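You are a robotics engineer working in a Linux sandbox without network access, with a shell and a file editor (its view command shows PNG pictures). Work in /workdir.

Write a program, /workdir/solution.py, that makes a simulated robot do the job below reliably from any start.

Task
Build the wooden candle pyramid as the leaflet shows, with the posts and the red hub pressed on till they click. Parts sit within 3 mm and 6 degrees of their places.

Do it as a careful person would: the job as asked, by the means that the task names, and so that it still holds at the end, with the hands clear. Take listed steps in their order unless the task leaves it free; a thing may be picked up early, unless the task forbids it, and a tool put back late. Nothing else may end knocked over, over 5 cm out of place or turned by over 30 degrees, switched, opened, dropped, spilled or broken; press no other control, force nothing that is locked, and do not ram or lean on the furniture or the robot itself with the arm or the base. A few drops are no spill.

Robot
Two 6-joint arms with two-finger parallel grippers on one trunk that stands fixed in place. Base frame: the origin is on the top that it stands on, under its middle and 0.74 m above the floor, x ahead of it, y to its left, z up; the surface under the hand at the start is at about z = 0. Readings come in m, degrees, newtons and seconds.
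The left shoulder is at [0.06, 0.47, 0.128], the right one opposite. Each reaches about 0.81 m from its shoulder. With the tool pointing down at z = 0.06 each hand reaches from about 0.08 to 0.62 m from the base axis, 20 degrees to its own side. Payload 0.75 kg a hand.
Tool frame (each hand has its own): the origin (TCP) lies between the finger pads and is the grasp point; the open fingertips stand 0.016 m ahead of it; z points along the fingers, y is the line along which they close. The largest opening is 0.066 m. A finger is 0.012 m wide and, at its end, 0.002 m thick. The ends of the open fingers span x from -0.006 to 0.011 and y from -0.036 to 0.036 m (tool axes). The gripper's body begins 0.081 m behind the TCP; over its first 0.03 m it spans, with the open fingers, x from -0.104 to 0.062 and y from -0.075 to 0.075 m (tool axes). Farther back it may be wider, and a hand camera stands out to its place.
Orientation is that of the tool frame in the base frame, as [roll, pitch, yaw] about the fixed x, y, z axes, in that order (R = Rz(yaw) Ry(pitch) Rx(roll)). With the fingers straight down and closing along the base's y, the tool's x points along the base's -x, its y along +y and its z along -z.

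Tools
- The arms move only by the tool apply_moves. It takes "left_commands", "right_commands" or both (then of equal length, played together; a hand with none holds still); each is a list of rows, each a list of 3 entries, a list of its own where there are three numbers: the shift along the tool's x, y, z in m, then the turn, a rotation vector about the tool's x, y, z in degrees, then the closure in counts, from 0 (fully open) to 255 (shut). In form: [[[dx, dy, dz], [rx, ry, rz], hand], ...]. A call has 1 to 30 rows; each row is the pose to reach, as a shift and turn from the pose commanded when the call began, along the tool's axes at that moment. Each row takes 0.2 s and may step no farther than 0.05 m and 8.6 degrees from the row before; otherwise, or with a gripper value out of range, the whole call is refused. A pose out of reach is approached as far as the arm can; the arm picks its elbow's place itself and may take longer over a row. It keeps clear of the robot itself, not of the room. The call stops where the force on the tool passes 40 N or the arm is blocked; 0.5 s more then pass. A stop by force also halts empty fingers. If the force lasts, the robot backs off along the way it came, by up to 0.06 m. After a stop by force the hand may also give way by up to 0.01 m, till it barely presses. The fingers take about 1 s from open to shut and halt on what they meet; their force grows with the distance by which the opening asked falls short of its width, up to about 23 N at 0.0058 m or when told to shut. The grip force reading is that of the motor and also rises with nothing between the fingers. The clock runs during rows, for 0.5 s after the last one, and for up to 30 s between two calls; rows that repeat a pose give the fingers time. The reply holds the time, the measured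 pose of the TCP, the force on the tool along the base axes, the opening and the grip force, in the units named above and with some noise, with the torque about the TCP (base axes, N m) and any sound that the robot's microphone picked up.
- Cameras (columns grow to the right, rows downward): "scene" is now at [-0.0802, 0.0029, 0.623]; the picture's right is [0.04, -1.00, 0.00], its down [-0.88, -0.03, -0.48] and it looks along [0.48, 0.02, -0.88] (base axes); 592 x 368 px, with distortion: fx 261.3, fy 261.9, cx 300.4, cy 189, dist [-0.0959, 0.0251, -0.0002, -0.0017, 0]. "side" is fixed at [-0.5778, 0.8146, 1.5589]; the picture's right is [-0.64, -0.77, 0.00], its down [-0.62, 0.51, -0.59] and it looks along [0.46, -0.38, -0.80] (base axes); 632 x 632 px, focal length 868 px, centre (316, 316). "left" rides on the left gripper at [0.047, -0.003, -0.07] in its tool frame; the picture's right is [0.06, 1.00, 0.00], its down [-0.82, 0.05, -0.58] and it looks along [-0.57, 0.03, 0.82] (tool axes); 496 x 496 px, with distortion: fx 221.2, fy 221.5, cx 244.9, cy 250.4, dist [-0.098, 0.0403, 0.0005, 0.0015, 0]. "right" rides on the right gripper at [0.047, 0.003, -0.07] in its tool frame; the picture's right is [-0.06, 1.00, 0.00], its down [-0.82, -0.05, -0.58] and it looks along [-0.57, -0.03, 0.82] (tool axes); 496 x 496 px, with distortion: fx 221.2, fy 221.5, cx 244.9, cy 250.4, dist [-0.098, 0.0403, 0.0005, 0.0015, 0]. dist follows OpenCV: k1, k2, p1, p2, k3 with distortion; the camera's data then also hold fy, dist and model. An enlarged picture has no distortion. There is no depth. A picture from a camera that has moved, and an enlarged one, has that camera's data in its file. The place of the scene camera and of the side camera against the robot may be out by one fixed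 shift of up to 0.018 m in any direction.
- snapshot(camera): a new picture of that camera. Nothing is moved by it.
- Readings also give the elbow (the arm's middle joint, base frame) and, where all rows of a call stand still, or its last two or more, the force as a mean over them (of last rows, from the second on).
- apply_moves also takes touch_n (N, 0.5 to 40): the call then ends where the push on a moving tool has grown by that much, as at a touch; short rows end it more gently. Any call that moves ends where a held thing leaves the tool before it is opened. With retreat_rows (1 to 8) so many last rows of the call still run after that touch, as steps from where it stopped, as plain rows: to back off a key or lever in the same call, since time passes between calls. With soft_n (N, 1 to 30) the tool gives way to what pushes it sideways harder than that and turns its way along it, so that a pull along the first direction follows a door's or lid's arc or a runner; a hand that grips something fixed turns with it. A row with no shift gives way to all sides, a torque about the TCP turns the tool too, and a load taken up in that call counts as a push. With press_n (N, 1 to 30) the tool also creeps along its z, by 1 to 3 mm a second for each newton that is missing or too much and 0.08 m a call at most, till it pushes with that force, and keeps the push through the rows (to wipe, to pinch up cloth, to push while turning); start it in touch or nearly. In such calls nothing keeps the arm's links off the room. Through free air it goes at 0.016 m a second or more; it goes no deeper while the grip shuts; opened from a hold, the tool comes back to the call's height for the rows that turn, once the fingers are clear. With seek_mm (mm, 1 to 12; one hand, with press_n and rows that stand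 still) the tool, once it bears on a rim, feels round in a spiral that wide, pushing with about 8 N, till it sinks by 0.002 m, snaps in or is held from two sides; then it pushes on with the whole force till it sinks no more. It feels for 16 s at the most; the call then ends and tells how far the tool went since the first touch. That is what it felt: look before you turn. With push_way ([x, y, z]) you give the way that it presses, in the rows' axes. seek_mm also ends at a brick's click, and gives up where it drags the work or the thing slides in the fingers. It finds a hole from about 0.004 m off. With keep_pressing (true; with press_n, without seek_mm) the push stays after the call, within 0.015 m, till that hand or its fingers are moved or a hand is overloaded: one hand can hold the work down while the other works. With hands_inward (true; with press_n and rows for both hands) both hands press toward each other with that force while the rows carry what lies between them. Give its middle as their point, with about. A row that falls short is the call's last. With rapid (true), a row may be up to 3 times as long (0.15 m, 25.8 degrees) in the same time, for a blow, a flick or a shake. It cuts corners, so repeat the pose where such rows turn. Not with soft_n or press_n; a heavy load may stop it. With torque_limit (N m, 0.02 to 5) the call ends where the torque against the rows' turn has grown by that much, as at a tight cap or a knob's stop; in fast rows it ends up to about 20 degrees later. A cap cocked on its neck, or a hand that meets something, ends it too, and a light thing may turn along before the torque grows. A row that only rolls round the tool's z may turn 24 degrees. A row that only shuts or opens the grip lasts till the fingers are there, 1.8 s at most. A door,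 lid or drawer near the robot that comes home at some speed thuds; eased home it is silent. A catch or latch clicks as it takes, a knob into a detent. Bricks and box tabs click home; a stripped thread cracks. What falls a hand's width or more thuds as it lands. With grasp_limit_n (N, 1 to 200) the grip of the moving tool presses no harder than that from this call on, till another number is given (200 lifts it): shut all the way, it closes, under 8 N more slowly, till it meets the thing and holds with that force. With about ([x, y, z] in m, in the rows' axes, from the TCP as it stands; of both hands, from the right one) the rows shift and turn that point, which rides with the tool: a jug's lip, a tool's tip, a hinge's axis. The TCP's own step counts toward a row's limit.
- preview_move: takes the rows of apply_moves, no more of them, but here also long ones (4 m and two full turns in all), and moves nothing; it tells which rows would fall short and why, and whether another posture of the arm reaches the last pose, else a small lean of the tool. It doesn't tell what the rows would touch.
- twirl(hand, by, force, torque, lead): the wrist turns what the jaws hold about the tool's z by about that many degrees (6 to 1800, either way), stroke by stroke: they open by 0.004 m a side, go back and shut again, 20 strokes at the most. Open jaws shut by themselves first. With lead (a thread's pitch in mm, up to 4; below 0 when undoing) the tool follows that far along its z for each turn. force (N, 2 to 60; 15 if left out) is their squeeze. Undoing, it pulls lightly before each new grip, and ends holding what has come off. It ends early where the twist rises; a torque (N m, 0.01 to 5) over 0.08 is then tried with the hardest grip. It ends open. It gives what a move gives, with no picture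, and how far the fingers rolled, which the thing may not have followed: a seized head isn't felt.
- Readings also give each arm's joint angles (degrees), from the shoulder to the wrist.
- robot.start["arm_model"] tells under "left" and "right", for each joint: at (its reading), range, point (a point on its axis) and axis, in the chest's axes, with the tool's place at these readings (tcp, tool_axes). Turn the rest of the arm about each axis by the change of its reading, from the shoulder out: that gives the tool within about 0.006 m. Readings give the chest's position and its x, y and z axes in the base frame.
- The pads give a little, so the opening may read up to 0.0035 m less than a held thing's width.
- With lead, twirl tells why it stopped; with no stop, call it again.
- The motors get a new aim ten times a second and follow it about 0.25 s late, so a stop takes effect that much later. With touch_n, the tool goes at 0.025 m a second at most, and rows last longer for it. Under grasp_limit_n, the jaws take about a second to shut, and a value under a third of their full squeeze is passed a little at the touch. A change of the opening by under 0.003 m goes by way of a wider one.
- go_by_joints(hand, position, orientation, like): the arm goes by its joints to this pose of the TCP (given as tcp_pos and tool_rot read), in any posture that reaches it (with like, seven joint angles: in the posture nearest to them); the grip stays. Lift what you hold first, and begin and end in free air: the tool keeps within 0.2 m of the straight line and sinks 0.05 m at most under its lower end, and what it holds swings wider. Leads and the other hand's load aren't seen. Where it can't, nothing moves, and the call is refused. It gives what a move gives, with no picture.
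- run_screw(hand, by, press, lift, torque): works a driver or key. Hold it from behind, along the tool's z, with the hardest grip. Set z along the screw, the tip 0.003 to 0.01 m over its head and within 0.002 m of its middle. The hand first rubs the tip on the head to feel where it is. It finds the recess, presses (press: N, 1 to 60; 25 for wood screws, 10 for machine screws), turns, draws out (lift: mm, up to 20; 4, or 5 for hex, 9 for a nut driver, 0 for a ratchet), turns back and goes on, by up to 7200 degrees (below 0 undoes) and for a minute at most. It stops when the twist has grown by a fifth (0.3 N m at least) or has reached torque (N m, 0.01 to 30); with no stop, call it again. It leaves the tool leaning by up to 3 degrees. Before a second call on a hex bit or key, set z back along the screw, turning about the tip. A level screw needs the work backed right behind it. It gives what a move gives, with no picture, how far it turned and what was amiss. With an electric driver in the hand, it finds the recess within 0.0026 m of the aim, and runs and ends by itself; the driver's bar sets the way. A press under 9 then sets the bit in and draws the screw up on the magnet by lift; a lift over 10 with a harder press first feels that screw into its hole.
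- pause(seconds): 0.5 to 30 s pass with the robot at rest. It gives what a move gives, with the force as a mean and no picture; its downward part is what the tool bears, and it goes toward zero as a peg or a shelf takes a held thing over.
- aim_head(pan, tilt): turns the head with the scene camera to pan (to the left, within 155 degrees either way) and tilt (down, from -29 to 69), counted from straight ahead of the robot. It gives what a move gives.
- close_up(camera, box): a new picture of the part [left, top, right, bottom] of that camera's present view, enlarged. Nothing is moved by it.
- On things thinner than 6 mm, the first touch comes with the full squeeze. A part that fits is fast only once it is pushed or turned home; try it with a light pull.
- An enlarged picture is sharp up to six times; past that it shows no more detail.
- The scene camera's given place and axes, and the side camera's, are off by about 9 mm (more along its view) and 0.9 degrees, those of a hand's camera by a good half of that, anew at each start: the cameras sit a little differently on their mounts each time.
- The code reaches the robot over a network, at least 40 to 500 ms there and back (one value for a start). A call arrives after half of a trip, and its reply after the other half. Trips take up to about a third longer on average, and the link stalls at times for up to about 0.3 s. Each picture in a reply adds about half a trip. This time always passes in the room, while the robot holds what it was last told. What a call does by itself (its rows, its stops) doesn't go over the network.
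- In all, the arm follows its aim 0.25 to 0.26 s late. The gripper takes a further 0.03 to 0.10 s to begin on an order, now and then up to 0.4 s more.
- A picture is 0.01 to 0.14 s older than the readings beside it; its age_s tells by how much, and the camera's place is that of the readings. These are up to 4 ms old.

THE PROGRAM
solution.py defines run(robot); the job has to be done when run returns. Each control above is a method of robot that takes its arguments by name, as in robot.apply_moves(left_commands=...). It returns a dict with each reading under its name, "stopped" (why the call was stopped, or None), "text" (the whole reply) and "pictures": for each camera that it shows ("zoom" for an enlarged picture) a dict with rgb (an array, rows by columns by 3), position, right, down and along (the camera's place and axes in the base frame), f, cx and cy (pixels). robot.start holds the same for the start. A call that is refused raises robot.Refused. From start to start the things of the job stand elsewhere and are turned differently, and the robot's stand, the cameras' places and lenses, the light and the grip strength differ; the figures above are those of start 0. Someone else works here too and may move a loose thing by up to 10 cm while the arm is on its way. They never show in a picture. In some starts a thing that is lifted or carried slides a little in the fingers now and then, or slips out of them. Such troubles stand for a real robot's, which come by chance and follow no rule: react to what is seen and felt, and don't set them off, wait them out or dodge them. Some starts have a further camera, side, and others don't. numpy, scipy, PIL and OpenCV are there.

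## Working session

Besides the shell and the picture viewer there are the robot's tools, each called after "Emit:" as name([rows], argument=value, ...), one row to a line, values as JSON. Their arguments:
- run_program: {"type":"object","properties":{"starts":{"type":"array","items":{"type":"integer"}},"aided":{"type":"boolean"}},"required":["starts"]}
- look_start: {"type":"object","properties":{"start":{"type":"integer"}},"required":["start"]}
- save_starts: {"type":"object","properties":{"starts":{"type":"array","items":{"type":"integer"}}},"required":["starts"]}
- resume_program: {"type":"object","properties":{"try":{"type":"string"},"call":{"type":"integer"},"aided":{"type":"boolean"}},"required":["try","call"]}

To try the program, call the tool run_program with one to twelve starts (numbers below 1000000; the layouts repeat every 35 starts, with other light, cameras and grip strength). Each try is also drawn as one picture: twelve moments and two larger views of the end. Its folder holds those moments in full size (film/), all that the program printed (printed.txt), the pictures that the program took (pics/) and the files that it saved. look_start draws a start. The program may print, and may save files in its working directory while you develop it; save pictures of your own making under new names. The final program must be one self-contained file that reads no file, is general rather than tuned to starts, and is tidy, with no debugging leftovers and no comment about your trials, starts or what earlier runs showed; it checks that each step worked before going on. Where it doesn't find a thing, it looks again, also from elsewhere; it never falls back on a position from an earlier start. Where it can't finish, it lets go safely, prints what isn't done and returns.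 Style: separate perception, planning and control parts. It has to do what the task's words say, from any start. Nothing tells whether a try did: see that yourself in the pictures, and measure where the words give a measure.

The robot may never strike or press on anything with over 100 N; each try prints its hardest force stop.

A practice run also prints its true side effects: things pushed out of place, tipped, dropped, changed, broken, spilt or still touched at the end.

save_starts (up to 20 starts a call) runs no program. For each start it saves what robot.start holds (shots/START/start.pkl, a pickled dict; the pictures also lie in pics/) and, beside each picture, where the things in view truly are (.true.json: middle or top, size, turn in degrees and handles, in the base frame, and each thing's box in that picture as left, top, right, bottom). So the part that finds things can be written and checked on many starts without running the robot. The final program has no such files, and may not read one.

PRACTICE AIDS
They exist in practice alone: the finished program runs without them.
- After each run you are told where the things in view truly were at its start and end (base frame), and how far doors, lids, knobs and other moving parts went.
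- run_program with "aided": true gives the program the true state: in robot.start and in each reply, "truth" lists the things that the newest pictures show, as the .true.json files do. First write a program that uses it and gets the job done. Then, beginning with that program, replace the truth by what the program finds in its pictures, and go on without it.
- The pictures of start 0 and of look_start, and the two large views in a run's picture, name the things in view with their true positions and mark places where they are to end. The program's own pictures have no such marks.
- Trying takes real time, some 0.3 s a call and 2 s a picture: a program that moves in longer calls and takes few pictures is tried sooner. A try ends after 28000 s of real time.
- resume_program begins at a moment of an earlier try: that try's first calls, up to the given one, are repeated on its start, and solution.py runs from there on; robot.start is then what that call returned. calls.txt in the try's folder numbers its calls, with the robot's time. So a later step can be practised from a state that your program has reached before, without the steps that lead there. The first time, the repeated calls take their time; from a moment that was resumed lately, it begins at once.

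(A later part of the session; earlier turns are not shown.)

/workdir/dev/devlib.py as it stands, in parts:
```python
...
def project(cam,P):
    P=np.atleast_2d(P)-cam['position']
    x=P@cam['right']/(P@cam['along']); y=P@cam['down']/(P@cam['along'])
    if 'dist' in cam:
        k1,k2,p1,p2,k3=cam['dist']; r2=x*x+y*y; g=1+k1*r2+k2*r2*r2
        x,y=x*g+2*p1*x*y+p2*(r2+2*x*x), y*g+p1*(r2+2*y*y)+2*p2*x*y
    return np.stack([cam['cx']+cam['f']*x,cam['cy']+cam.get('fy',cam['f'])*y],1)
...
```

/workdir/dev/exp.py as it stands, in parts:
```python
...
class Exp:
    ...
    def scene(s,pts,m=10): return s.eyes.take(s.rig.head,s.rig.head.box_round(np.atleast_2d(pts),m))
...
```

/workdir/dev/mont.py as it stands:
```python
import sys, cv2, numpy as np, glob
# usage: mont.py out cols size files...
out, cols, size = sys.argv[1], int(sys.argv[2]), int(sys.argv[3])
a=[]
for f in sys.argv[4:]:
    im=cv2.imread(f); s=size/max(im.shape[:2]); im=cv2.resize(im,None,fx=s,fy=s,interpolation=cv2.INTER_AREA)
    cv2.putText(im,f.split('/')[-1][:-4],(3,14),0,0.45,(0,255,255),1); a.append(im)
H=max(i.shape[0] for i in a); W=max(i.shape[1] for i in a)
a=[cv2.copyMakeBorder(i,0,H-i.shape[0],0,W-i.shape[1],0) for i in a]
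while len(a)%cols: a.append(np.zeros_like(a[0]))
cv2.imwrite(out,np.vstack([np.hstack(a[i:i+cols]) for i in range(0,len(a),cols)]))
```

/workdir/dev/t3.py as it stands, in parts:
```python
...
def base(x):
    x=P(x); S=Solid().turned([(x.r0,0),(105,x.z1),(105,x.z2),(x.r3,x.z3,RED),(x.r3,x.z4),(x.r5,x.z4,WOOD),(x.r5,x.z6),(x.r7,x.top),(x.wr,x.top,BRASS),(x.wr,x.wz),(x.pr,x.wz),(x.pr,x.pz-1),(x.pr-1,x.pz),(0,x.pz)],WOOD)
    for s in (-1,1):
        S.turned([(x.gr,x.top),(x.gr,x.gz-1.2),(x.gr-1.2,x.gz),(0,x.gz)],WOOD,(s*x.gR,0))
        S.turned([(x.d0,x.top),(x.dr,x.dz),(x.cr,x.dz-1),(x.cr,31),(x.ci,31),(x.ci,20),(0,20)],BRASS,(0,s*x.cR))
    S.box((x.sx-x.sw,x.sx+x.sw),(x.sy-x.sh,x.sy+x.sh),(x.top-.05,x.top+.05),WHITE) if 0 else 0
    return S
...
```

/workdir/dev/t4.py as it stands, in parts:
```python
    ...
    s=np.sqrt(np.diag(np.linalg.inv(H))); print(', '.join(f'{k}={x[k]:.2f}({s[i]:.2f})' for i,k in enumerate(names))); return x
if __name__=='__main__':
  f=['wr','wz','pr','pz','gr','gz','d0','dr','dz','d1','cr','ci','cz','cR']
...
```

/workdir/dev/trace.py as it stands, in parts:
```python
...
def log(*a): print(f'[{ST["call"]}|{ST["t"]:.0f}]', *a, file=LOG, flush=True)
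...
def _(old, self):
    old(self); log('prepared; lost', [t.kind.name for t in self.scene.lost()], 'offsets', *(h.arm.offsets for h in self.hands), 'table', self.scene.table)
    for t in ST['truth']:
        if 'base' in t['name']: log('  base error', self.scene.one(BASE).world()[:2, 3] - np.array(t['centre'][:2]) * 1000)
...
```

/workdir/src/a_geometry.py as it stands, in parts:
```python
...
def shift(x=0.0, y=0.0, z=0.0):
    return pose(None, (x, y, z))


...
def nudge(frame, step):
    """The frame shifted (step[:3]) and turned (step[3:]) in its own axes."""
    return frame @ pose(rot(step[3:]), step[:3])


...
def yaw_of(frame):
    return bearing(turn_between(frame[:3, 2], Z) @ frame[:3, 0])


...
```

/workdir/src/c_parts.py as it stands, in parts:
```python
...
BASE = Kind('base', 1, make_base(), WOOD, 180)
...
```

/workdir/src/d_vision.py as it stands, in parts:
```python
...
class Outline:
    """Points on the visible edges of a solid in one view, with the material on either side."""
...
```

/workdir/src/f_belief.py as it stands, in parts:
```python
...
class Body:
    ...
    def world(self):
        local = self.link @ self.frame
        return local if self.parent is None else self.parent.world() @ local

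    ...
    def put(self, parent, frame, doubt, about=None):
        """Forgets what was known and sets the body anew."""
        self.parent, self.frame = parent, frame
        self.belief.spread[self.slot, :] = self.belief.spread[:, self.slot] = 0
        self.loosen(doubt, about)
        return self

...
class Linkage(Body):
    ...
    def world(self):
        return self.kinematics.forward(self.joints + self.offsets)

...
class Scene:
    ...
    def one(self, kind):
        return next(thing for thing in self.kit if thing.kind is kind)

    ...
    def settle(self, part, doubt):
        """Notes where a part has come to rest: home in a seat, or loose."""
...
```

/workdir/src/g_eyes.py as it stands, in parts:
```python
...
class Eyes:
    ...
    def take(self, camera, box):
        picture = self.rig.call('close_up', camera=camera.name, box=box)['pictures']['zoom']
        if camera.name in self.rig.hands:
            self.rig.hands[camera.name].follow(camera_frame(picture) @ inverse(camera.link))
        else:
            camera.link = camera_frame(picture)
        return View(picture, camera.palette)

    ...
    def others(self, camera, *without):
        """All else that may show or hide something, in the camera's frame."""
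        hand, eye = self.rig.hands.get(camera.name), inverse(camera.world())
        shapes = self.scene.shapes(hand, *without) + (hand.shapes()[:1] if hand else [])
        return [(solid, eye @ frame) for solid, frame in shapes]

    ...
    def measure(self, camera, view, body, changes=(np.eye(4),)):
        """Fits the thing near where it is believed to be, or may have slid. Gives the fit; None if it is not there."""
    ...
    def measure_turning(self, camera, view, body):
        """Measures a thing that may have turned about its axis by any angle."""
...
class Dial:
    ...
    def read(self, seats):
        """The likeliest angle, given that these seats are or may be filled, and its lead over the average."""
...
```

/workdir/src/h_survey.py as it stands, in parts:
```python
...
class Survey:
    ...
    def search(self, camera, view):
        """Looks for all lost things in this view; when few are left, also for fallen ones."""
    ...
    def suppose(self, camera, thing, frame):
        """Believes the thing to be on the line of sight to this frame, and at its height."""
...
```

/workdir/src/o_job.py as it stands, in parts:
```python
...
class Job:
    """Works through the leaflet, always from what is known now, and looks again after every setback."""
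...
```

View /tmp/m.png

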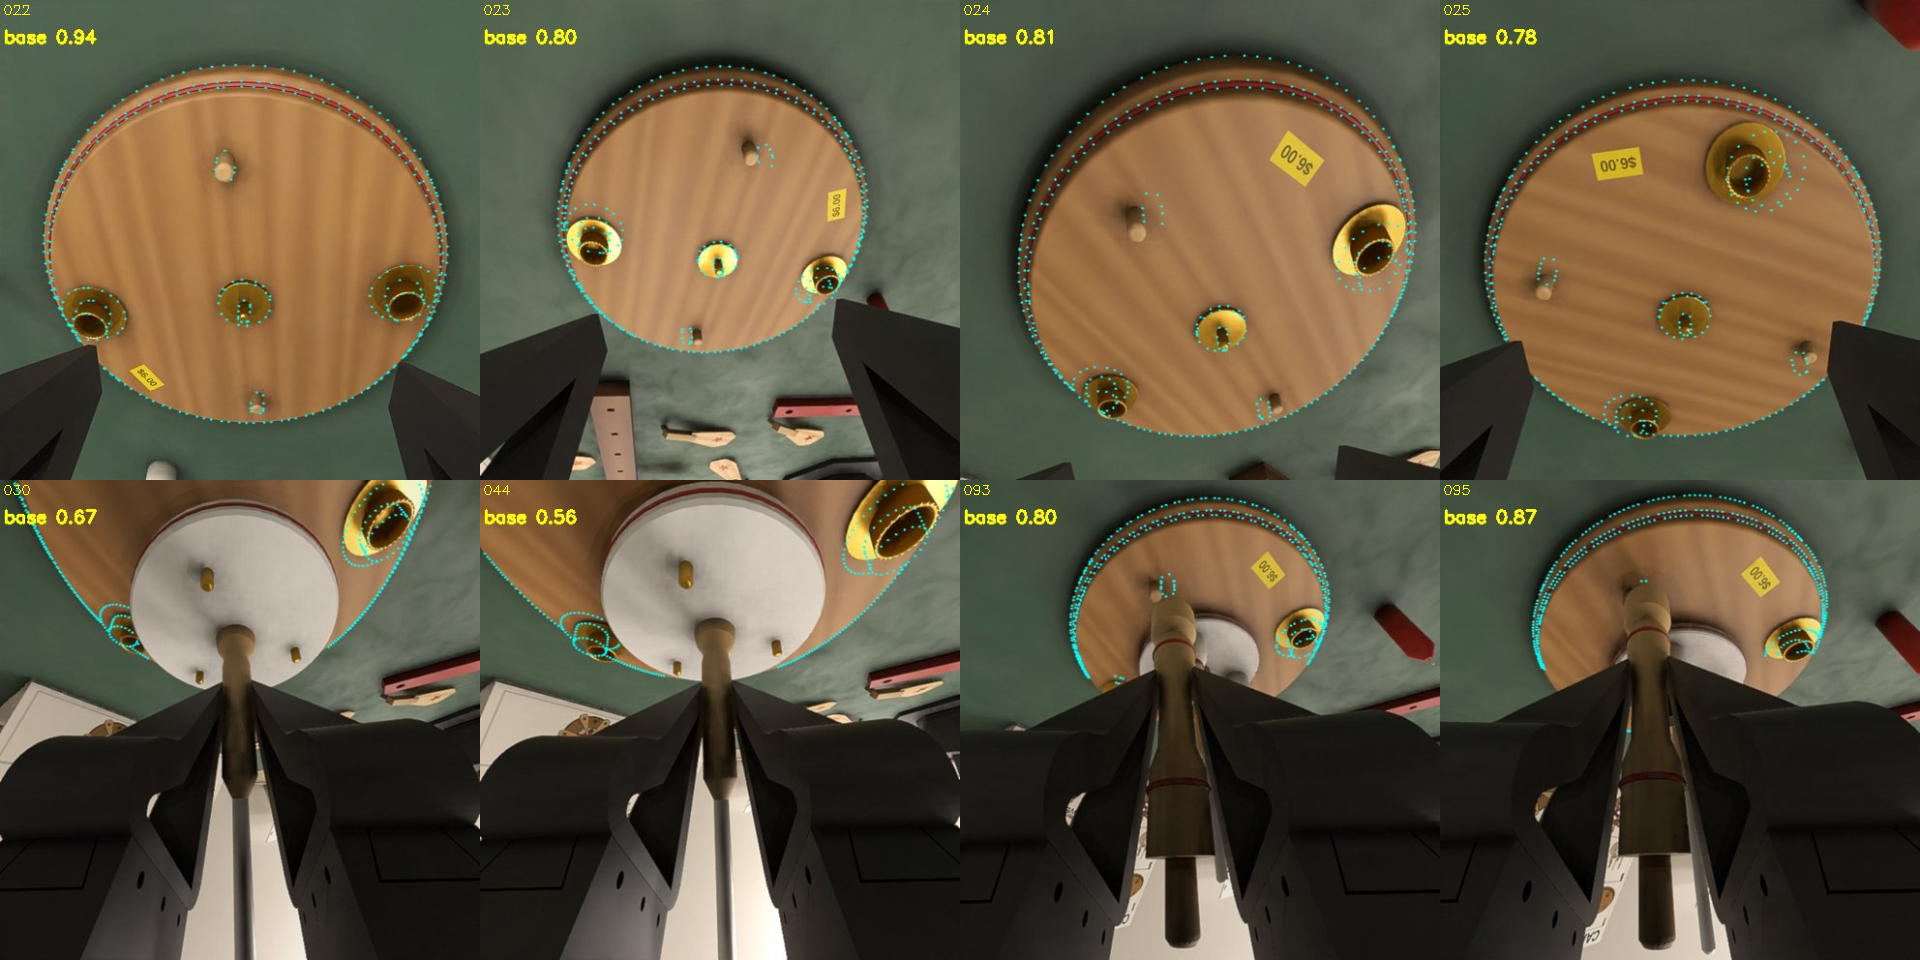

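```bash
cd /workdir && python - <<'E'
import glob,re,numpy as np
np.set_printoptions(precision=2,suppress=True,linewidth=200)
O={};rows=[]
for f in sorted(glob.glob('runs/0[23]*_start*/log.txt')):
    t=open(f).read()
    m=re.search(r'offsets \[(.*?)\] \[(.*?)\] table',t)
    if not m: continue
    s=int(f.split('start')[1].split('/')[0])
    O[s]=[np.array(m.group(k).split(),float) for k in (1,2)]
    pre=t[:m.start()]
    fits=re.findall(r'(left|right) base (ok|FAIL) sup ([\d./]+) n \d+ sur ([\d.]+)',pre)
    e=re.search(r'base error \[(.*?)\]',t)
    if f>='runs/028' and (any('/' in x[2] or float(x[2])<0.86 for x in fits)): print(f,[(x[0][0],x[2],x[3]) for x in fits], e and e.group(1))
A=np.array([o for v in O.values() for o in v]); print(len(A),'std',A.std(0),'max',np.abs(A).max(0)); print(np.sort(np.abs(A),0)[-5:])
E
sed -n 1,125p src/h_survey.py
```

```text
runs/028_start11/log.txt [('l', '0.93', '1.0'), ('l', '0.94', '0.8'), ('l', '0.94', '0.7'), ('r', '0.85', '1.2'), ('r', '0.92', '1.9'), ('r', '0.93', '0.6')] 1.69 0.94
runs/028_start12/log.txt [('l', '0.91', '1.9'), ('l', '0.95', '1.9'), ('l', '0.93', '0.8'), ('r', '0.82', '1.5'), ('r', '0.93', '1.5'), ('r', '0.94', '1.2')]  0.01 -0.9 
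runs/028_start13/log.txt [('l', '0.92', '2.1'), ('l', '0.95', '1.9'), ('l', '0.93', '1.8'), ('r', '0.77', '2.3'), ('r', '0.88', '2.3'), ('r', '0.94', '1.0')] -1.65 -2.72
runs/028_start14/log.txt [('l', '0.79', '1.1'), ('l', '0.78', '2.6'), ('l', '0.85', '1.2'), ('r', '0.84', '0.9'), ('r', '0.90', '0.5'), ('r', '0.93', '1.0')] -3.19  4.02
runs/028_start15/log.txt [('l', '0.91', '1.3'), ('l', '0.94', '1.5'), ('l', '0.93', '1.3'), ('r', '0.76', '1.4'), ('r', '0.93', '1.3'), ('r', '0.93', '0.7')] -3.69  1.56
runs/028_start6/log.txt [('l', '0.94', '0.7'), ('l', '0.96', '1.2'), ('l', '0.95', '0.6'), ('r', '0.80', '2.0'), ('r', '0.92', '2.4'), ('r', '0.92', '1.3')] 4.08 4.2 
runs/028_start8/log.txt [('l', '0.94', '0.8'), ('l', '0.96', '0.8'), ('l', '0.95', '0.4'), ('r', '0.81', '1.5'), ('r', '0.85', '2.2'), ('r', '0.89', '2.3')]  0.96 -0.72
runs/029_start14/log.txt [('l', '0.81', '1.3'), ('l', '0.84', '2.4'), ('l', '0.84', '0.9'), ('r', '0.86', '0.9'), ('r', '0.92', '0.4'), ('r', '0.93', '0.6')] -2.69  4.08
runs/029_start2/log.txt [('l', '0.91', '2.2'), ('l', '0.94', '0.8'), ('l', '0.92', '1.5'), ('r', '0.82', '1.0'), ('r', '0.80', '3.4'), ('r', '0.83', '2.9')] -0.46  2.75
runs/029_start8/log.txt [('l', '0.93', '0.8'), ('l', '0.96', '0.7'), ('l', '0.96', '0.5'), ('r', '0.80', '1.5'), ('r', '0.84', '2.1'), ('r', '0.86', '2.2')]  0.84 -0.43
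runs/029_start9/log.txt [('l', '0.92', '2.1'), ('l', '0.96', '1.6'), ('l', '0.94', '1.5'), ('r', '0.67/0.89', '1.9'), ('r', '0.94', '3.2'), ('r', '0.93', '1.7')] -0.9   6.31
runs/030_start37/log.txt [('l', '0.90', '1.7'), ('l', '0.93', '0.9'), ('l', '0.93', '1.5'), ('r', '0.76', '1.2'), ('r', '0.89', '3.0'), ('r', '0.91', '1.4')] -0.32 -0.24
runs/030_start41/log.txt [('l', '0.93', '1.3'), ('l', '0.96', '1.9'), ('l', '0.94', '0.7'), ('r', '0.81', '1.4'), ('r', '0.83', '3.4'), ('r', '0.87', '1.5')] 3.32 3.47
runs/030_start44/log.txt [('l', '0.93', '2.2'), ('l', '0.95', '2.1'), ('l', '0.94', '0.6'), ('r', '0.49/0.83', '1.9'), ('r', '0.90', '3.3'), ('r', '0.90', '1.7')] 0.59 5.1 
runs/030_start46/log.txt [('l', '0.39/0.91', '1.2'), ('l', '0.94', '1.9'), ('l', '0.92', '1.1'), ('r', '0.88', '0.8'), ('r', '0.92', '2.1'), ('r', '0.93', '0.6')] 0.1  1.18
runs/030_start48/log.txt [('l', '0.89', '1.0'), ('l', '0.92', '1.4'), ('l', '0.90', '0.9'), ('r', '0.61/0.88', '1.1'), ('r', '0.93', '3.4'), ('r', '0.95', '1.0')] -5.57  1.16
runs/031_start40/log.txt [('l', '0.93', '1.4'), ('l', '0.94', '1.2'), ('l', '0.94', '0.5'), ('r', '0.83', '1.5'), ('r', '0.93', '1.5'), ('r', '0.94', '1.2')] -2.77  1.28
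runs/031_start43/log.txt [('l', '0.91', '0.7'), ('l', '0.95', '0.7'), ('l', '0.93', '1.3'), ('r', '0.83', '1.4'), ('r', '0.89', '2.0'), ('r', '0.94', '1.8')]  1.15 -2.72
runs/031_start44/log.txt [('l', '0.94', '2.2'), ('l', '0.94', '2.3'), ('l', '0.95', '0.7'), ('r', '0.43/0.85', '1.9'), ('r', '0.89', '3.3'), ('r', '0.89', '1.9')] 1.12 5.51
runs/031_start46/log.txt [('l', '0.91', '1.9'), ('l', '0.93', '1.6'), ('l', '0.93', '1.0'), ('r', '0.83', '0.8'), ('r', '0.93', '2.2'), ('r', '0.94', '0.4')] -0.25  0.04
runs/031_start47/log.txt [('l', '0.91', '2.1'), ('l', '0.96', '1.9'), ('l', '0.94', '0.6'), ('r', '0.73', '1.3'), ('r', '0.86', '1.9'), ('r', '0.92', '1.3')] -1.32 -0.1 
runs/031_start48/log.txt [('l', '0.89', '1.0'), ('l', '0.92', '1.4'), ('l', '0.91', '1.0'), ('r', '0.63/0.88', '1.0'), ('r', '0.92', '3.3'), ('r', '0.95', '1.3')] -5.95  0.99
runs/031_start53/log.txt [('l', '0.89', '1.6'), ('l', '0.91', '1.1'), ('l', '0.91', '1.8'), ('r', '0.84', '2.0'), ('r', '0.90', '1.2'), ('r', '0.90', '0.3')] 2.29 1.67
runs/032_start49/log.txt [('l', '0.90', '1.9'), ('l', '0.95', '1.9'), ('l', '0.94', '1.2'), ('r', '0.85', '1.0'), ('r', '0.93', '0.7'), ('r', '0.93', '1.4')] -2.7  3.8
runs/032_start72/log.txt [('l', '0.85', '2.5'), ('l', '0.92', '1.1'), ('l', '0.91', '1.1'), ('r', '0.75', '1.3'), ('r', '0.79', '2.0'), ('r', '0.83', '1.6')] 1.3  2.37
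runs/032_start73/log.txt [('l', '0.92', '2.2'), ('l', '0.93', '0.9'), ('l', '0.94', '1.2'), ('r', '0.84', '1.9'), ('r', '0.92', '1.3'), ('r', '0.93', '0.6')] 1.15 1.41
runs/032_start75/log.txt [('l', '0.91', '1.7'), ('l', '0.92', '1.4'), ('l', '0.93', '0.8'), ('r', '0.83', '1.4'), ('r', '0.92', '0.9'), ('r', '0.93', '0.9')] -1.94  0.94
runs/032_start78/log.txt [('l', '0.93', '0.9'), ('l', '0.96', '0.7'), ('l', '0.95', '0.9'), ('r', '0.79', '1.5'), ('r', '0.90', '2.5'), ('r', '0.92', '1.3')] -0.58 -0.84
runs/033_start112/log.txt [('l', '0.93', '1.3'), ('l', '0.94', '1.7'), ('l', '0.94', '0.9'), ('r', '0.84', '1.3'), ('r', '0.91', '1.2'), ('r', '0.93', '1.1')] -0.02  1.4 
runs/033_start71/log.txt [('l', '0.89', '2.2'), ('l', '0.93', '1.4'), ('l', '0.93', '0.5'), ('r', '0.81', '1.8'), ('r', '0.90', '2.4'), ('r', '0.87', '0.8')] -1.89  1.36
runs/033_start76/log.txt [('l', '0.94', '0.9'), ('l', '0.95', '2.3'), ('l', '0.93', '1.9'), ('r', '0.79', '1.6'), ('r', '0.73', '3.3'), ('r', '0.81', '2.3')] 3.19 2.69
runs/033_start78/log.txt [('l', '0.92', '1.0'), ('l', '0.94', '0.7'), ('l', '0.95', '0.9'), ('r', '0.81', '1.5'), ('r', '0.90', '2.5'), ('r', '0.94', '1.4')] -0.31 -1.55
runs/033_start79/log.txt [('l', '0.90', '2.6'), ('l', '0.94', '2.7'), ('l', '0.93', '1.0'), ('r', '0.59/0.90', '2.0'), ('r', '0.93', '3.3'), ('r', '0.94', '1.4')] -1.62  5.73
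runs/033_start81/log.txt [('l', '0.91', '1.1'), ('l', '0.93', '0.8'), ('l', '0.93', '1.0'), ('r', '0.85', '0.9'), ('r', '0.91', '2.2'), ('r', '0.95', '1.1')] 1.63 0.87
runs/033_start83/log.txt [('l', '0.95', '1.5'), ('l', '0.95', '0.8'), ('l', '0.94', '0.7'), ('r', '0.44/0.89', '1.1'), ('r', '0.91', '3.1'), ('r', '0.92', '1.5')] -6.57  1.08
runs/033_start84/log.txt [('l', '0.92', '2.0'), ('l', '0.95', '2.0'), ('l', '0.93', '0.8'), ('r', '0.83', '1.1'), ('r', '0.92', '0.9'), ('r', '0.90', '1.4')] -2.05  5.48
runs/033_start86/log.txt [('l', '0.91', '1.4'), ('l', '0.94', '1.0'), ('l', '0.94', '0.5'), ('r', '0.57/0.91', '0.6'), ('r', '0.94', '1.2'), ('r', '0.95', '1.0')]  2.97 -2.79
runs/033_start87/log.txt [('l', '0.89', '1.1'), ('l', '0.92', '0.9'), ('l', '0.89', '1.1'), ('r', '0.83', '1.1'), ('r', '0.90', '1.0'), ('r', '0.92', '0.6')] -2.74  0.56
runs/037_start149/log.txt [('l', '0.90', '2.3'), ('l', '0.92', '1.9'), ('l', '0.93', '0.6'), ('r', '0.57/0.85', '1.9'), ('r', '0.92', '3.5'), ('r', '0.92', '1.9')] -3.76  4.69
runs/037_start30/log.txt [('l', '0.92', '1.2'), ('l', '0.96', '1.9'), ('l', '0.94', '1.4'), ('r', '0.49/0.80', '1.8'), ('r', '0.81', '3.6'), ('r', '0.78', '2.2')] -7.94  6.49
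132 std [0.82 0.19 0.22 2.13 1.22 2.  ] max [2.13 0.51 0.71 6.6  3.62 5.5 ]
[[1.7  0.46 0.51 5.92 2.53 4.7 ]
 [1.95 0.48 0.53 6.15 2.59 4.83]
 [1.97 0.48 0.56 6.16 2.71 4.96]
 [2.   0.49 0.56 6.25 2.77 5.15]
 [2.13 0.51 0.71 6.6  3.62 5.5 ]]


# ======================================================================================
# Perception: finding things whose places are not known
# ======================================================================================

def stencil(kind, frame):
    """Points on the thing as the camera would see it, their materials, a ring round it, and its heart."""
    middle, radius = kind.solid.bounds()
    middle, span = carry(frame, middle), np.linspace(-1.15, 1.15, 39) * radius
    rays = unit(middle + grid(span, span, [0]) @ turn_between(Z, middle).T)
    far, material = (layer.reshape(39, 39) for layer in cast_all([(kind.solid, frame)], rays)[:2])
    gap, nearest = ndimage.distance_transform_edt(~np.isfinite(far), return_indices=True)
    points = rays.reshape(39, 39, 3) * far[tuple(nearest)][..., None]
    low = carry(inverse(frame), points)[..., 2] < 100
    depth = ndimage.distance_transform_edt(low & (material == kind.colour))
    heart = points.reshape(-1, 3)[(depth - np.linalg.norm(points - middle, axis=2) / radius).argmax()]
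    inside, ring = low & (gap == 0), low & (gap > 1) & (gap < 2.3)
    thin = inside.sum() // 70 + 1
    return points[inside][::thin], material[inside][::thin], points[ring][::ring.sum() // 50 + 1], heart


class Search:
    """Matches the things' colours with those parts of a view that nothing known explains."""

    LEAST = 0.5
    LOOKALIKES = {GRIPPER: slice(None), BROWN: slice(None), PAPER: slice(None), BLACK: [BLACK, WHITE]}

    def __init__(self, view, eye, others):
        self.view, self.eye = view, eye
        self.stride = max(1, round(3 * view.focal / eye[2, 3] * -eye[2, 2]))
        self.looks = view.looks[:, ::self.stride, ::self.stride]
        self.rays = view.rays(grid(*(np.arange(count) * self.stride for count in self.looks.shape[1:]))[:, ::-1])
        self.taken = np.zeros(self.looks.shape, bool)
        self.taken[:] = (self.rays @ eye[2, :3] > -0.2).reshape(self.looks.shape[1:])
        for solid, frame in others:
            self.explain(solid, frame)

    def explain(self, solid, frame):
        material = cast_all([(solid, frame)], self.rays)[1].reshape(self.looks.shape[1:])
        for stuff in set(np.unique(material)) - {TABLE}:
            self.taken[self.LOOKALIKES.get(stuff, stuff)] |= cv2.dilate(np.uint8(material == stuff), np.ones((5, 5))) > 0

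    def sample(self, layers, material, points):
        pixels = self.view.project(points)
        column, row = np.moveaxis(np.rint(pixels / self.stride).astype(int), -1, 0)
        return layers[material, row.clip(0, layers.shape[1] - 1), column.clip(0, layers.shape[2] - 1)]

    def slide(self, rays, point):
        """The level shifts, in the camera's frame, that bring the point onto each ray."""
        up = self.eye[2, :3]
        return rays * ((point @ up) / (rays @ up))[:, None] - point

    def placings(self, kind, rest):
        """Frames in this rest and every heading near each patch of the thing's colour, with the rays to that patch."""
        step, below = int(kind.solid.bounds()[1] / 100) + 1, inverse(self.eye)[:3, 3]
        seeds = np.zeros(self.looks.shape[1:], bool)
        seeds[::step, ::step] = True
        seeds = self.rays[(seeds & (self.looks[kind.colour] > 0.6) & ~self.taken[kind.colour]).ravel()]
        spots = carry(self.eye, below + self.slide(seeds, below))[:, :2]
        cells = np.unique(spots // max(0.35 * self.eye[2, 3], 60), axis=0, return_inverse=True)[1].ravel()
        for cell, yaw in itertools.product(np.unique(cells), kind.yaws(rest)):
            frame = spin(yaw) @ rest
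            middle = carry(frame, kind.solid.bounds()[0])[:2]
            yield shift(*(spots[cells == cell].mean(0) - middle)) @ frame, seeds[cells == cell]

    def matches(self, kind, placings):
        """The frames at which the colours agree, each with its points in the camera's frame; the best first."""
        fresh = self.looks * ~self.taken
        shown = np.maximum(np.maximum(fresh, fresh[kind.colour]), np.float32(0.45) * self.taken.any(0))
        radius, inward, found = kind.solid.bounds()[1], inverse(self.eye), []
        for frame, seeds in placings:
            inside, material, ring, heart = stencil(kind, inward @ frame)
            shifts = np.zeros((1, 3)) if seeds is None else self.slide(seeds, heart)
            scores = self.sample(shown, material, inside + shifts[:, None]).mean(1)
            shifts, scores = shifts[scores > self.LEAST], scores[scores > self.LEAST]
            scores = scores - self.sample(fresh, kind.colour, ring + shifts[:, None]).mean(1)
            while len(scores) and scores.max() > self.LEAST:
                best = shifts[scores.argmax()]
                found.append((scores.max(), moved(frame, self.eye[:3, :3] @ best), inside + best))
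                scores = np.where(np.linalg.norm(shifts - best, axis=1) > 0.7 * radius, scores, 0)
        return [match[1:] for match in sorted(found, key=FIRST, reverse=True)]

    def candidates(self, kind, rests, seats):
        """For each likely place, the rival frames of the thing there. Its rests take turns in proposing places."""
        middle, radius = kind.solid.bounds()
        marks = middle + radius * np.array([0 * Z, Z, X * (kind.period >= 180)])
        lists = [self.matches(kind, self.placings(kind, rest)) for rest in rests]
        lists[0][:0] = self.matches(kind, [(seat, None) for seat in seats])
        tried = []

        def is_new(frame):
            return all(np.abs(carry(frame - other, marks)).max() > 15 for other in tried)

        for frame, inside in filter(None, itertools.chain(*itertools.zip_longest(*lists))):
            free = self.sample(self.looks[kind.colour, None] * ~self.taken[kind.colour], 0, inside).mean() > 0.25
            if free and is_new(frame):
                tried.append(frame)
                rivals = [next((other for other, _ in matches if norm(carry(other - frame, middle)) < 0.6 * radius), frame)
                          for matches in lists]
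                rivals = list(filter(is_new, rivals))
                tried += rivals
                yield [frame] + rivals


class Survey:
    """Finds the table and everything on it."""

    ON_TABLE = (300, 300, 0.1, 0.05, 0.05, 8)
    ASKEW = (300, 300, 2, 5, 5, 10)
    LEANING = (2, 2, 2, 6, 6, 0)

    def __init__(self, rig, scene, eyes):
        self.rig, self.belief, self.scene, self.eyes = rig, rig.belief, scene, eyes

    def overview(self, camera):
        return self.eyes.take(camera, [0, 0, *map(int, camera.size)])

    def map_table(self, view):
        """Takes the table's edges from its green top, and tells walls from a neighbouring table."""
        eye = self.rig.head.world()
        green = ndimage.binary_opening(cv2.GaussianBlur(view.looks[TABLE], (0, 0), 1) > 0.6, iterations=2)
        labels = ndimage.label(green)[0]
        rays = view.rays(np.argwhere(labels == np.bincount(labels[green]).argmax())[:, ::-1]) @ eye[:3, :3].T
        points = eye[:3, 3] - rays * eye[2, 3] / rays[:, 2:]
```

```bash
cd /workdir && fs=""; for r in 033_start76 029_start2 031_start47 032_start72; do for i in $(grep -m3 "right base" runs/$r/log.txt | head -2 | sed 's/.*fit \([0-9]*\) .*/\1/'); do fs="$fs runs/$r/fits/$(printf %03d $i).jpg"; done; done; python dev/mont.py /tmp/m.png 4 496 $fs; sed -n 125,243p src/h_survey.py; grep -n "def outlook" -A16 src/k_plan.py
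```

```text
        points = eye[:3, 3] - rays * eye[2, 3] / rays[:, 2:]
        low, high = points.min(0), points.max(0)
        walled = []
        for turn in (0, 90, 180, 270):
            beyond = (low + high) / 2 + heading(turn) * ((high - low) / 2 + 50)
            beyond = carry(inverse(eye), beyond + np.outer(range(-100, 300, 10), abs(heading(turn + 90))))
            walled.append(turn != 180 and view.like(WOOD, view.project(beyond)).mean() < 0.4)
        self.scene.table, self.scene.room = (low, high), [(make_room(low, high, walled), np.eye(4))]

    def tiles(self, camera):
        """Enlarged pictures that together cover the camera's view."""
        for corner in grid((0.3, 0, 0.6), (0.15, 0.4)):
            yield self.eyes.take(camera, [int(side) for side in np.r_[corner, corner + 0.4] * np.tile(camera.size, 2)])

    def search(self, camera, view):
        """Looks for all lost things in this view; when few are left, also for fallen ones."""
        fallen = len(self.scene.lost()) < 6
        search = Search(view, camera.world(), self.eyes.others(camera))
        for kind in dict.fromkeys(thing.kind for thing in self.scene.lost()):
            wanted = [thing for thing in self.scene.lost() if thing.kind is kind]
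            rests = kind.rests if fallen else kind.rests[:1]
            seats = [rack.world() @ seat for rack in self.scene.all(RACK) for seat in RACK_SEATS if kind is VANE]
            search.eye, misses = camera.world(), 0
            for rivals in search.candidates(kind, rests, seats):
                if not self.scene.is_on_table(carry(rivals[0], kind.solid.bounds()[0])):
                    continue
                if self.confirm(camera, wanted[0], [frame for rival in rivals for frame in self.borne(camera, kind, rival)]):
                    for member in self.scene.family(wanted.pop(0)):
                        search.explain(member.kind.solid, inverse(camera.world()) @ member.world())
                else:
                    misses += 1
                if not wanted or misses > 1 + len(rests) + len(wanted):
                    break

    def search_seats(self, camera):
        """Looks whether lost parts are in fact in their seats."""
        for thing in self.scene.lost():
            seats = [seat for seat in self.scene.free(thing.kind) if seat.parent in self.scene.pyramid()]
            if seats:
                view = self.eyes.frame(camera, [seats[0].parent, self.suppose(camera, thing, seats[0].world())])
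                if thing.kind in RIDERS:
                    self.scene.right_rotor()
                    self.eyes.measure_turning(camera, view, seats[0].parent)
                for seat in seats:
                    likely = self.presence(camera, view, self.suppose(camera, thing, seat.world()), 0) > 0.4
                    if likely and self.confirm(camera, thing, [seat.world()]):
                        break

    def borne(self, camera, kind, frame):
        """Where on the line of sight to this frame the thing may lie: on the table, or on something flat."""
        if kind in STAYERS or kind.lowest(frame) > 2:
            return [frame]
        floors = [(thing.kind.solid, inverse(thing.world())) for thing in self.scene.things
                  if thing.kind in (BASE, RACK) or thing is self.scene.seats[0].part]
        sight, frames = camera.world()[:3, 3] - carry(frame, kind.solid.bounds()[0]), []
        for height in (0, PLATE_TOP, RACK_TOP, WASHER_TOP + DISC_TOP):
            raised = moved(frame, sight * height / sight[2])
            foot = carry(raised, kind.solid.bounds()[0]) * (1, 1, 0) + Z * height
            sunk = np.any([solid.distance(carry(inward @ raised, kind.cloud)) < -3 for solid, inward in floors], axis=0)
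            held = height == 0 or any(abs(solid.distance(carry(inward, [foot]))[0]) < 2 for solid, inward in floors)
            frames += [raised] * int(held and sunk.mean() < 0.2)
        return frames or [frame]

    def suppose(self, camera, thing, frame):
        """Believes the thing to be on the line of sight to this frame, and at its height."""
        if thing.kind is BASE:
            frame = pose(rot(Z * yaw_of(thing.frame)), frame[:3, 3])
        standing = tilt_of(frame) < 1 and frame[2, 3] < 1 and thing.kind is not LEAFLET
        thing.put(None, frame, self.ON_TABLE if standing else self.ASKEW)
        seen = self.belief.between(camera, thing)[0]
        ray = unit(inverse(seen)[:3, 3] - thing.kind.solid.bounds()[0])
        self.belief.learn(camera, thing, seen, np.pad((np.eye(3) - np.outer(ray, ray)) / 4 ** 2, (0, 3)))
        return thing

    def confirm(self, camera, thing, rivals):
        """Takes a closer look at a place, and keeps the best of the rival frames if its edges are there."""
        thing.slack = None if thing.kind in STAYERS or len(self.scene.lost()) > 3 else (self.LEANING, None)
        view = self.eyes.frame(camera, [self.suppose(camera, thing, rivals[0])])
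        self.scene.found.add(thing)
        if len(rivals) > 1:
            merits = [self.eyes.fit(camera, view, self.suppose(camera, thing, frame)).merit() for frame in rivals]
            self.suppose(camera, thing, rivals[np.argmax(merits)])
        turning = thing.kind in (BASE, TURNTABLE, HUB) and tilt_of(thing.frame) < 5
        fit = (self.eyes.measure_turning if turning else self.eyes.measure)(camera, view, thing)
        if fit and fit.count > 40:
            self.scene.settle(thing, (1, 1, 1, 1, 1, 2))
        else:
            self.scene.forget(thing)
        return thing in self.scene.found

    def sweep(self, camera, view):
        """Searches the camera's whole view, then piece by piece; tells whether all is found."""
        for piece in itertools.chain([view], self.tiles(camera)):
            self.search(camera, piece)
            if not self.scene.lost():
                return True
        return False

    def presence(self, camera, view, thing, if_hidden=1):
        """How much the thing's place looks like it (0 to 1), where it would stand out."""
        points, materials = stencil(thing.kind, inverse(camera.world()) @ thing.world())[:2]
        far, behind = cast_all(self.eyes.others(camera, thing), unit(points))[:2]
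        pixels = view.project(points)
        shown = view.holds(pixels) & (far > np.linalg.norm(points, axis=1) - 1)
        telling = shown & (behind != materials)
        like = np.maximum(view.like(materials, pixels), view.like(thing.kind.colour, pixels) * (behind != thing.kind.colour))
        return like[telling].mean() if shown.mean() > 0.4 and telling.mean() > 0.15 else if_hidden

    def doubts(self):
        """The things that seem to have left their places. Under the crossbar, the snowmen no longer show well."""
        head = self.rig.head
        view, unseen = self.overview(head), (LEAFLET, SNOWMAN) if self.scene.one(CROSSBAR).parent else (LEAFLET,)
        return [thing for thing in self.scene.things if thing.kind not in unseen and self.presence(head, view, thing) < 0.25]

    def recheck(self, things):
        """Measures the base and these things with the head, and forgets those that are not there."""
        for thing in dict.fromkeys(self.scene.all(BASE) + things):
            if self.scene.known(thing) and not self.eyes.look(self.rig.head, thing):
                self.scene.forget(thing)
309:    def outlook(self, hand, point, turn):
310-        """A pose well above everything from which the hand's camera sees the point, turned off the arm's heading."""
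311-        yaw, space = bearing(point - hand.kinematics.shoulder) + turn, self.roadway(hand)
312-        stances = [*itertools.product((110, 160, 210), (15, 30) if turn else (35, 15)), (20, -10), (-30, -20)]
313-        for height, (back, pitch) in itertools.product((195, 250), stances):
314-            tool = pose(aimed(yaw, pitch), point * (1, 1, 0) - heading(yaw) * back + Z * height)
315-            if strain(hand.kinematics.solve(tool)) < 3 and space.room_at(tool) >= 25:
316-                return tool
317-        return None
318-
319-    def spots(self, landing):
320-        """Frames on the bare table over which a part may be landed, in the reach of both hands or of either."""
321-        kind, (low, high) = landing.kind, self.scene.table
322-        wide = np.linalg.norm(carry(landing.attitude, kind.cloud)[:, :2], axis=1).max()
323-        places = np.pad(grid(*(np.arange(low[k] + 110, high[k] - 110, 45) for k in (0, 1))), ((0, 0), (0, 1)))
324-        absent = self.hands + [hand.load for hand in self.hands]
325-        room = np.min([solid.distance(carry(inverse(frame), places + Z * 10)) for solid, frame in self.scene.shapes(*absent)], 0)
```

View /tmp/m.png

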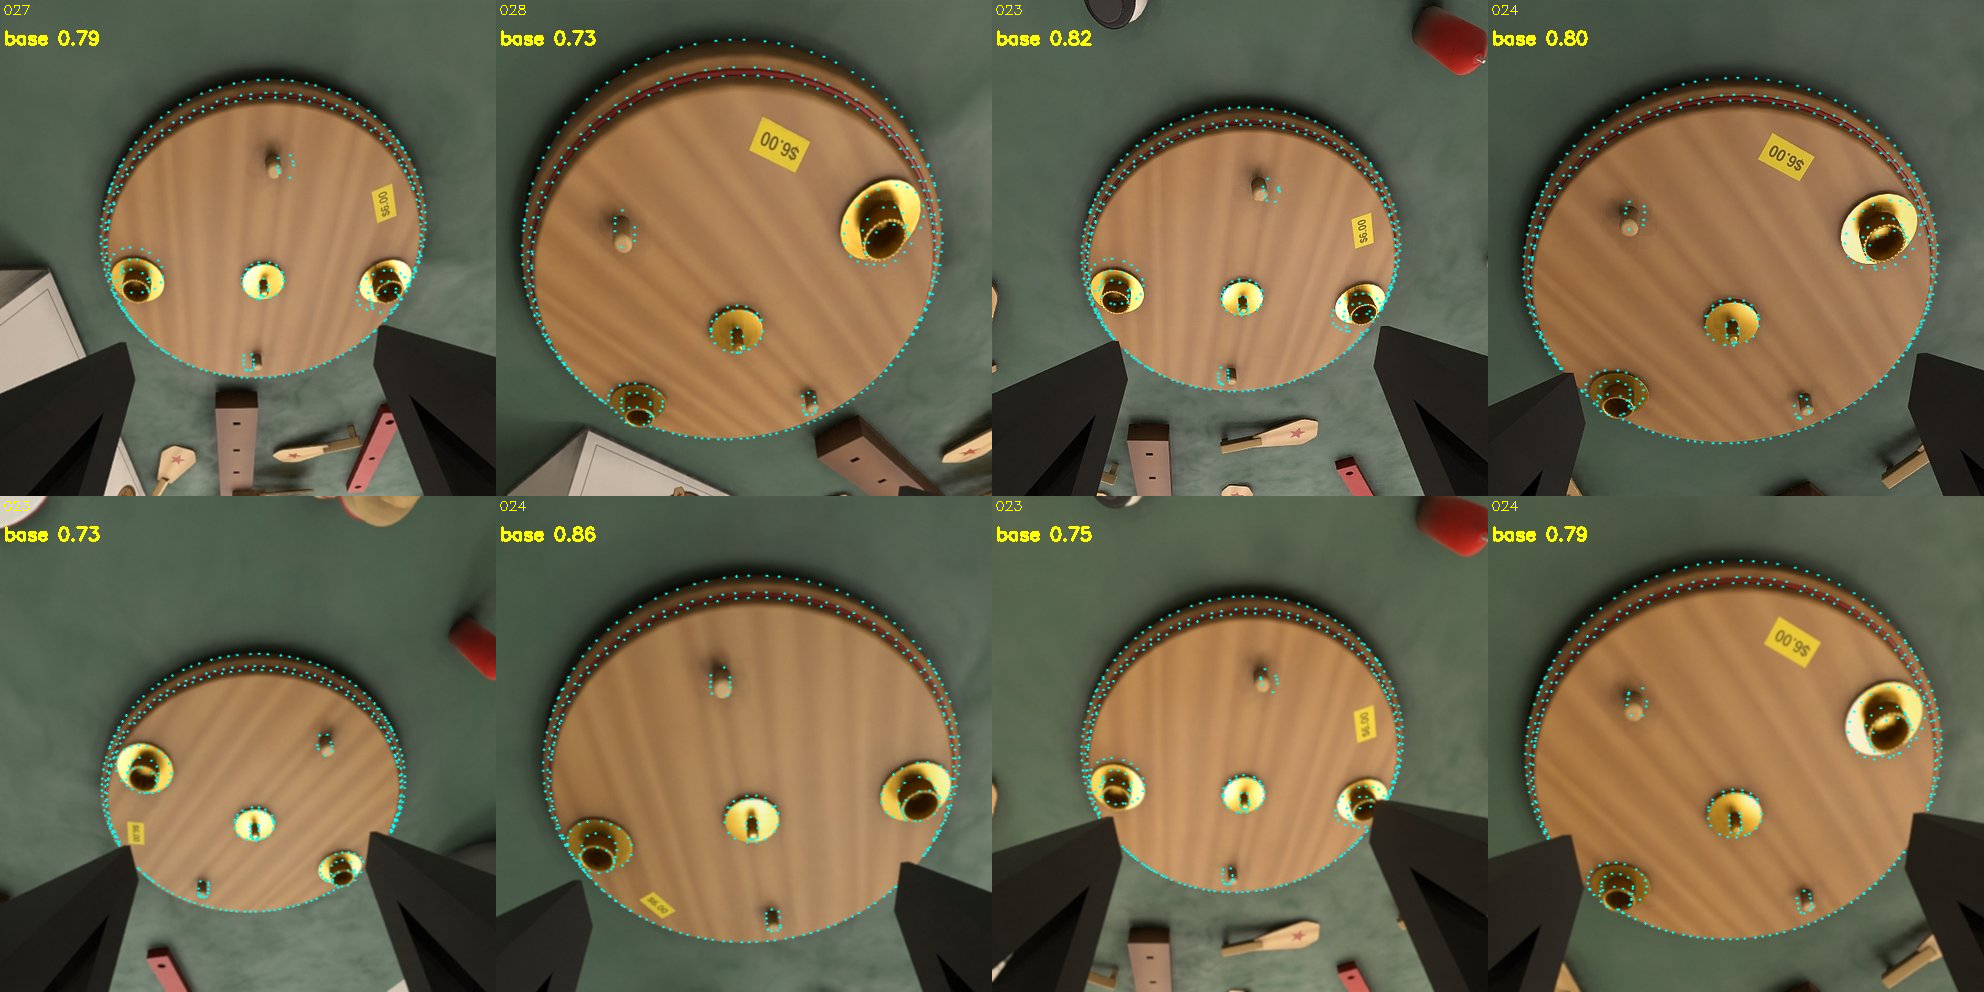

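Emit:
save_starts(starts=[30,76,47,72,41,44,48,149,145,83,79,86,46,37,78,71,61,20,84,87])

```text
shots/30: start.pkl, pics/000_scene.true.json, pics/000_right.true.json, pics/000_left.true.json, pics/000_side.true.json
shots/76: start.pkl, pics/000_scene.true.json, pics/000_right.true.json, pics/000_left.true.json, pics/000_side.true.json
shots/47: start.pkl, pics/000_scene.true.json, pics/000_right.true.json, pics/000_left.true.json, pics/000_side.true.json
shots/72: start.pkl, pics/000_scene.true.json, pics/000_right.true.json, pics/000_left.true.json, pics/000_side.true.json
shots/41: start.pkl, pics/000_scene.true.json, pics/000_right.true.json, pics/000_left.true.json, pics/000_side.true.json
shots/44: start.pkl, pics/000_scene.true.json, pics/000_right.true.json, pics/000_left.true.json, pics/000_side.true.json
shots/48: start.pkl, pics/000_scene.true.json, pics/000_right.true.json, pics/000_left.true.json, pics/000_side.true.json
shots/149: start.pkl, pics/000_scene.true.json, pics/000_right.true.json, pics/000_left.true.json, pics/000_side.true.json
shots/145: start.pkl, pics/000_scene.true.json, pics/000_right.true.json, pics/000_left.true.json, pics/000_side.true.json
shots/83: start.pkl, pics/000_scene.true.json, pics/000_right.true.json, pics/000_left.true.json, pics/000_side.true.json
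shots/79: start.pkl, pics/000_scene.true.json, pics/000_right.true.json, pics/000_left.true.json, pics/000_side.true.json
shots/86: start.pkl, pics/000_scene.true.json, pics/000_right.true.json, pics/000_left.true.json, pics/000_side.true.json
shots/46: start.pkl, pics/000_scene.true.json, pics/000_right.true.json, pics/000_left.true.json, pics/000_side.true.json
shots/37: start.pkl, pics/000_scene.true.json, pics/000_right.true.json, pics/000_left.true.json, pics/000_side.true.json
shots/78: start.pkl, pics/000_scene.true.json, pics/000_right.true.json, pics/000_left.true.json, pics/000_side.true.json
shots/71: start.pkl, pics/000_scene.true.json, pics/000_right.true.json, pics/000_left.true.json, pics/000_side.true.json
shots/61: start.pkl, pics/000_scene.true.json, pics/000_right.true.json, pics/000_left.true.json, pics/000_side.true.json
shots/20: start.pkl, pics/000_scene.true.json, pics/000_right.true.json, pics/000_left.true.json, pics/000_side.true.json
shots/84: start.pkl, pics/000_scene.true.json, pics/000_right.true.json, pics/000_left.true.json, pics/000_side.true.json
shots/87: start.pkl, pics/000_scene.true.json, pics/000_right.true.json, pics/000_left.true.json, pics/000_side.true.json
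```

```bash
cd /workdir && ls shots | tr '\n' ' '; cat build.sh; cat dev/sub.py; nproc; sed -n 1,45p runs/037_start30/log.txt | cut -c1-120 | grep -n "base\|leaf\|mount"; ls runs/037_start30/pics | grep png | head -45 | tr '\n' ' '
```

```text
0 1 10 11 12 13 14 145 149 15 16 17 18 19 2 20 3 30 37 4 41 44 46 47 48 5 6 61 7 71 72 76 78 79 8 83 84 86 87 9 #!/bin/bash
# build.sh [dev] : concatenates src/*.py (and the tracing, for dev) into solution.py
cd /workdir; cat src/*.py > solution.py
[ "$1" = dev ] && cat dev/trace.py >> solution.py
python -m py_compile solution.py && wc -l solution.py; rm -rf __pycache__
def sub(path, *pairs):
    s = open('/workdir/' + path).read()
    for old, new in zip(pairs[::2], pairs[1::2]):
        assert s.count(old) == 1, (path, s.count(old), old)
        s = s.replace(old, new)
    open('/workdir/' + path, 'w').write(s)
def cut(path, start, end, new):
    s = open('/workdir/' + path).read()
    assert s.count(start) == 1, (path, s.count(start), start)
    i = s.index(start); j = len(s) if end is None else s.index(end, i)
    open('/workdir/' + path, 'w').write(s[:i] + new + s[j:])
2
1:[8|11]   fit 1 scene leaflet ok sup 1.00 n 121 sur 1.7 [13.32  3.16 -0.66  1.6  -0.2  -0.3 ]
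2:[8|11]   FOUND leaflet [565.2 196.4  -0. ] yaw 3 tilt 1.6
3:[9|11]   fit 2 scene base ok sup 0.92 n 219 sur 1.1 [ 3.13  3.47  2.85  0.35 -0.16  0.59]
4:[9|11]   turned base by 84.6 lead 2443
5:[9|11]   FOUND base [318.6   3.6   0. ] yaw 85 tilt 0.0
42:[30|35] mount left True [ 1.96 -2.12 -7.05 -0.04 -0.16 -0.23]
44:[32|41]   fit 20 left base ok sup 0.92 n 217 sur 1.2 [16.9  -8.86 -2.1   0.21 -0.84  1.67]
000_left.png 000_right.png 000_scene.png 000_side.png 008_zoom.png 009_zoom.png 010_zoom.png 011_zoom.png 012_zoom.png 014_zoom.png 015_zoom.png 016_zoom.png 017_zoom.png 019_zoom.png 020_zoom.png 021_zoom.png 022_zoom.png 023_zoom.png 024_zoom.png 025_zoom.png 026_zoom.png 028_zoom.png 029_zoom.png 030_zoom.png 031_zoom.png 033_zoom.png 036_zoom.png 039_zoom.png 041_zoom.png 044_zoom.png 048_zoom.png 050_zoom.png 053_zoom.png 055_zoom.png 058_zoom.png 061_zoom.png 062_zoom.png 066_zoom.png 068_zoom.png 074_zoom.png 077_zoom.png 079_zoom.png 080_zoom.png 085_zoom.png 087_zoom.png 
```

```bash
cd /workdir && cat > dev/cal.py <<'E'
import sys, glob, json, pickle, re, time, os
src = os.environ.get('SRC', 'src')
exec(''.join(open(f).read() for f in sorted(glob.glob(f'/workdir/{src}/*.py'))))
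np.set_printoptions(precision=1, suppress=True, linewidth=220)
def load(j):
    d = json.load(open(j)); d['rgb'] = cv2.imread(j[:-4] + 'png')[:, :, ::-1].copy(); return d
class Fake:
    Refused = KeyError
    def close_up(self, **k): return dict(text='', pictures=dict(zoom=load(self.next)))
def replay(run):
    n = int(run.split('start')[1]); robot = Fake(); robot.start = pickle.load(open(f'shots/{n}/start.pkl', 'rb'))
    robot.start['left_finger_gap'] = robot.start['right_finger_gap'] = 0.056
    job = Job(robot); log = open(f'runs/{run}/log.txt').read(); eyes, head = job.eyes, job.rig.head
    for h in job.hands: h.arm.joints = h.parking
    js = sorted(glob.glob(f'runs/{run}/pics/0[0-9][0-9]_zoom.json')); meta = [json.load(open(j)) for j in js]
    ishead = [m['position'][2] > 0.6 and m['position'][0] < 0 for m in meta]; first = ishead.index(False)
    hs = js[first:ishead.index(True, first)]
    m = re.search(r'\[(\d+)\|\d+\]   FOUND base \[(.*?)\] yaw', log); base = job.scene.one(BASE)
    k0 = int(re.search(r'\[(\d+)\|', log).group(1))
    robot.next = js[1 + int(m.group(1)) - k0]; view = eyes.take(head, None)
    job.survey.suppose(head, base, shift(*np.array(m.group(2).split(), float)[:2])); job.scene.found.add(base); eyes.measure_turning(head, view, base)
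    job.scene.settle(base, (1, 1, 1, 1, 1, 2))
    pre = log[:log.index('prepared')]; out = []; t = time.process_time()
    for hand in job.hands:
        step = np.array(re.search(rf'mount {hand.name} True \[(.*?)\]', log).group(1).split(), float)
        hand.camera.put(hand, nudge(np.eye(4), step), (0.15, 0.15, 0.2, 0.1, 0.1, 0.1)); hs = hs[2:]
        for k in range(pre.count(f'{hand.name} base')):
            robot.next = hs.pop(0); view = eyes.take(hand.camera, None)
            f = eyes.measure(hand.camera, view, base); out.append(f'{f.support:.2f}/{f.surprise:.1f}' if f else 'FAIL')
            if os.environ.get('DRAW') and f:
                im = view.rgb.copy()
                for p in Outline(view, BASE.solid, f.frame, eyes.others(hand.camera, base), count=400).pixels: cv2.circle(im, tuple(np.round(p * 16).astype(int)), 10, (0, 255, 255), -1, cv2.LINE_AA, 4)
                cv2.imwrite(f'/tmp/cal_{n}_{hand.name[0]}{k}.png', im[:, :, ::-1])
        hand.arm.joints = hand.parking
    tr = [t for t in json.load(open(f'shots/{n}/pics/000_scene.true.json')) if 'base' in t['name']][0] if False else None
    print(run, *out, base.world()[:2, 3], f'{yaw_of(base.world()):.1f}', *(h.arm.offsets[3:] for h in job.hands), f'{time.process_time() - t:.1f}s', flush=True)
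ALL = '037_start30 033_start76 029_start2 031_start47 032_start72 030_start41 031_start44 031_start48 037_start149 037_start145 033_start83 033_start79 033_start86 030_start46 030_start37 032_start78 033_start71 028_start14 029_start8 028_start13 028_start15 037_start61 037_start20 033_start84'.split()
if __name__ == '__main__':
    for run in sys.argv[1:] or ALL: replay(run)
E
export OMP_NUM_THREADS=1; python dev/cal.py
```

```text
037_start30 0.92/1.3 0.96/1.9 0.94/1.3 0.81/1.8 0.79/3.5 0.78/2.2 [319.9  13.6] 77.5 [ 0.  -1.2  2.1] [6.6 0.8 2.1] 1.5sTraceback (most recent call last):
  File "/workdir/dev/cal.py", line 39, in <module>
    for run in sys.argv[1:] or ALL: replay(run)
                                    ~~~~~~^^^^^
  File "/workdir/dev/cal.py", line 16, in replay
    ishead = [m['position'][2] > 0.6 and m['position'][0] < 0 for m in meta]; first = ishead.index(False)
                                                                                      ~~~~~~~~~~~~^^^^^^^
ValueError: False is not in list
```

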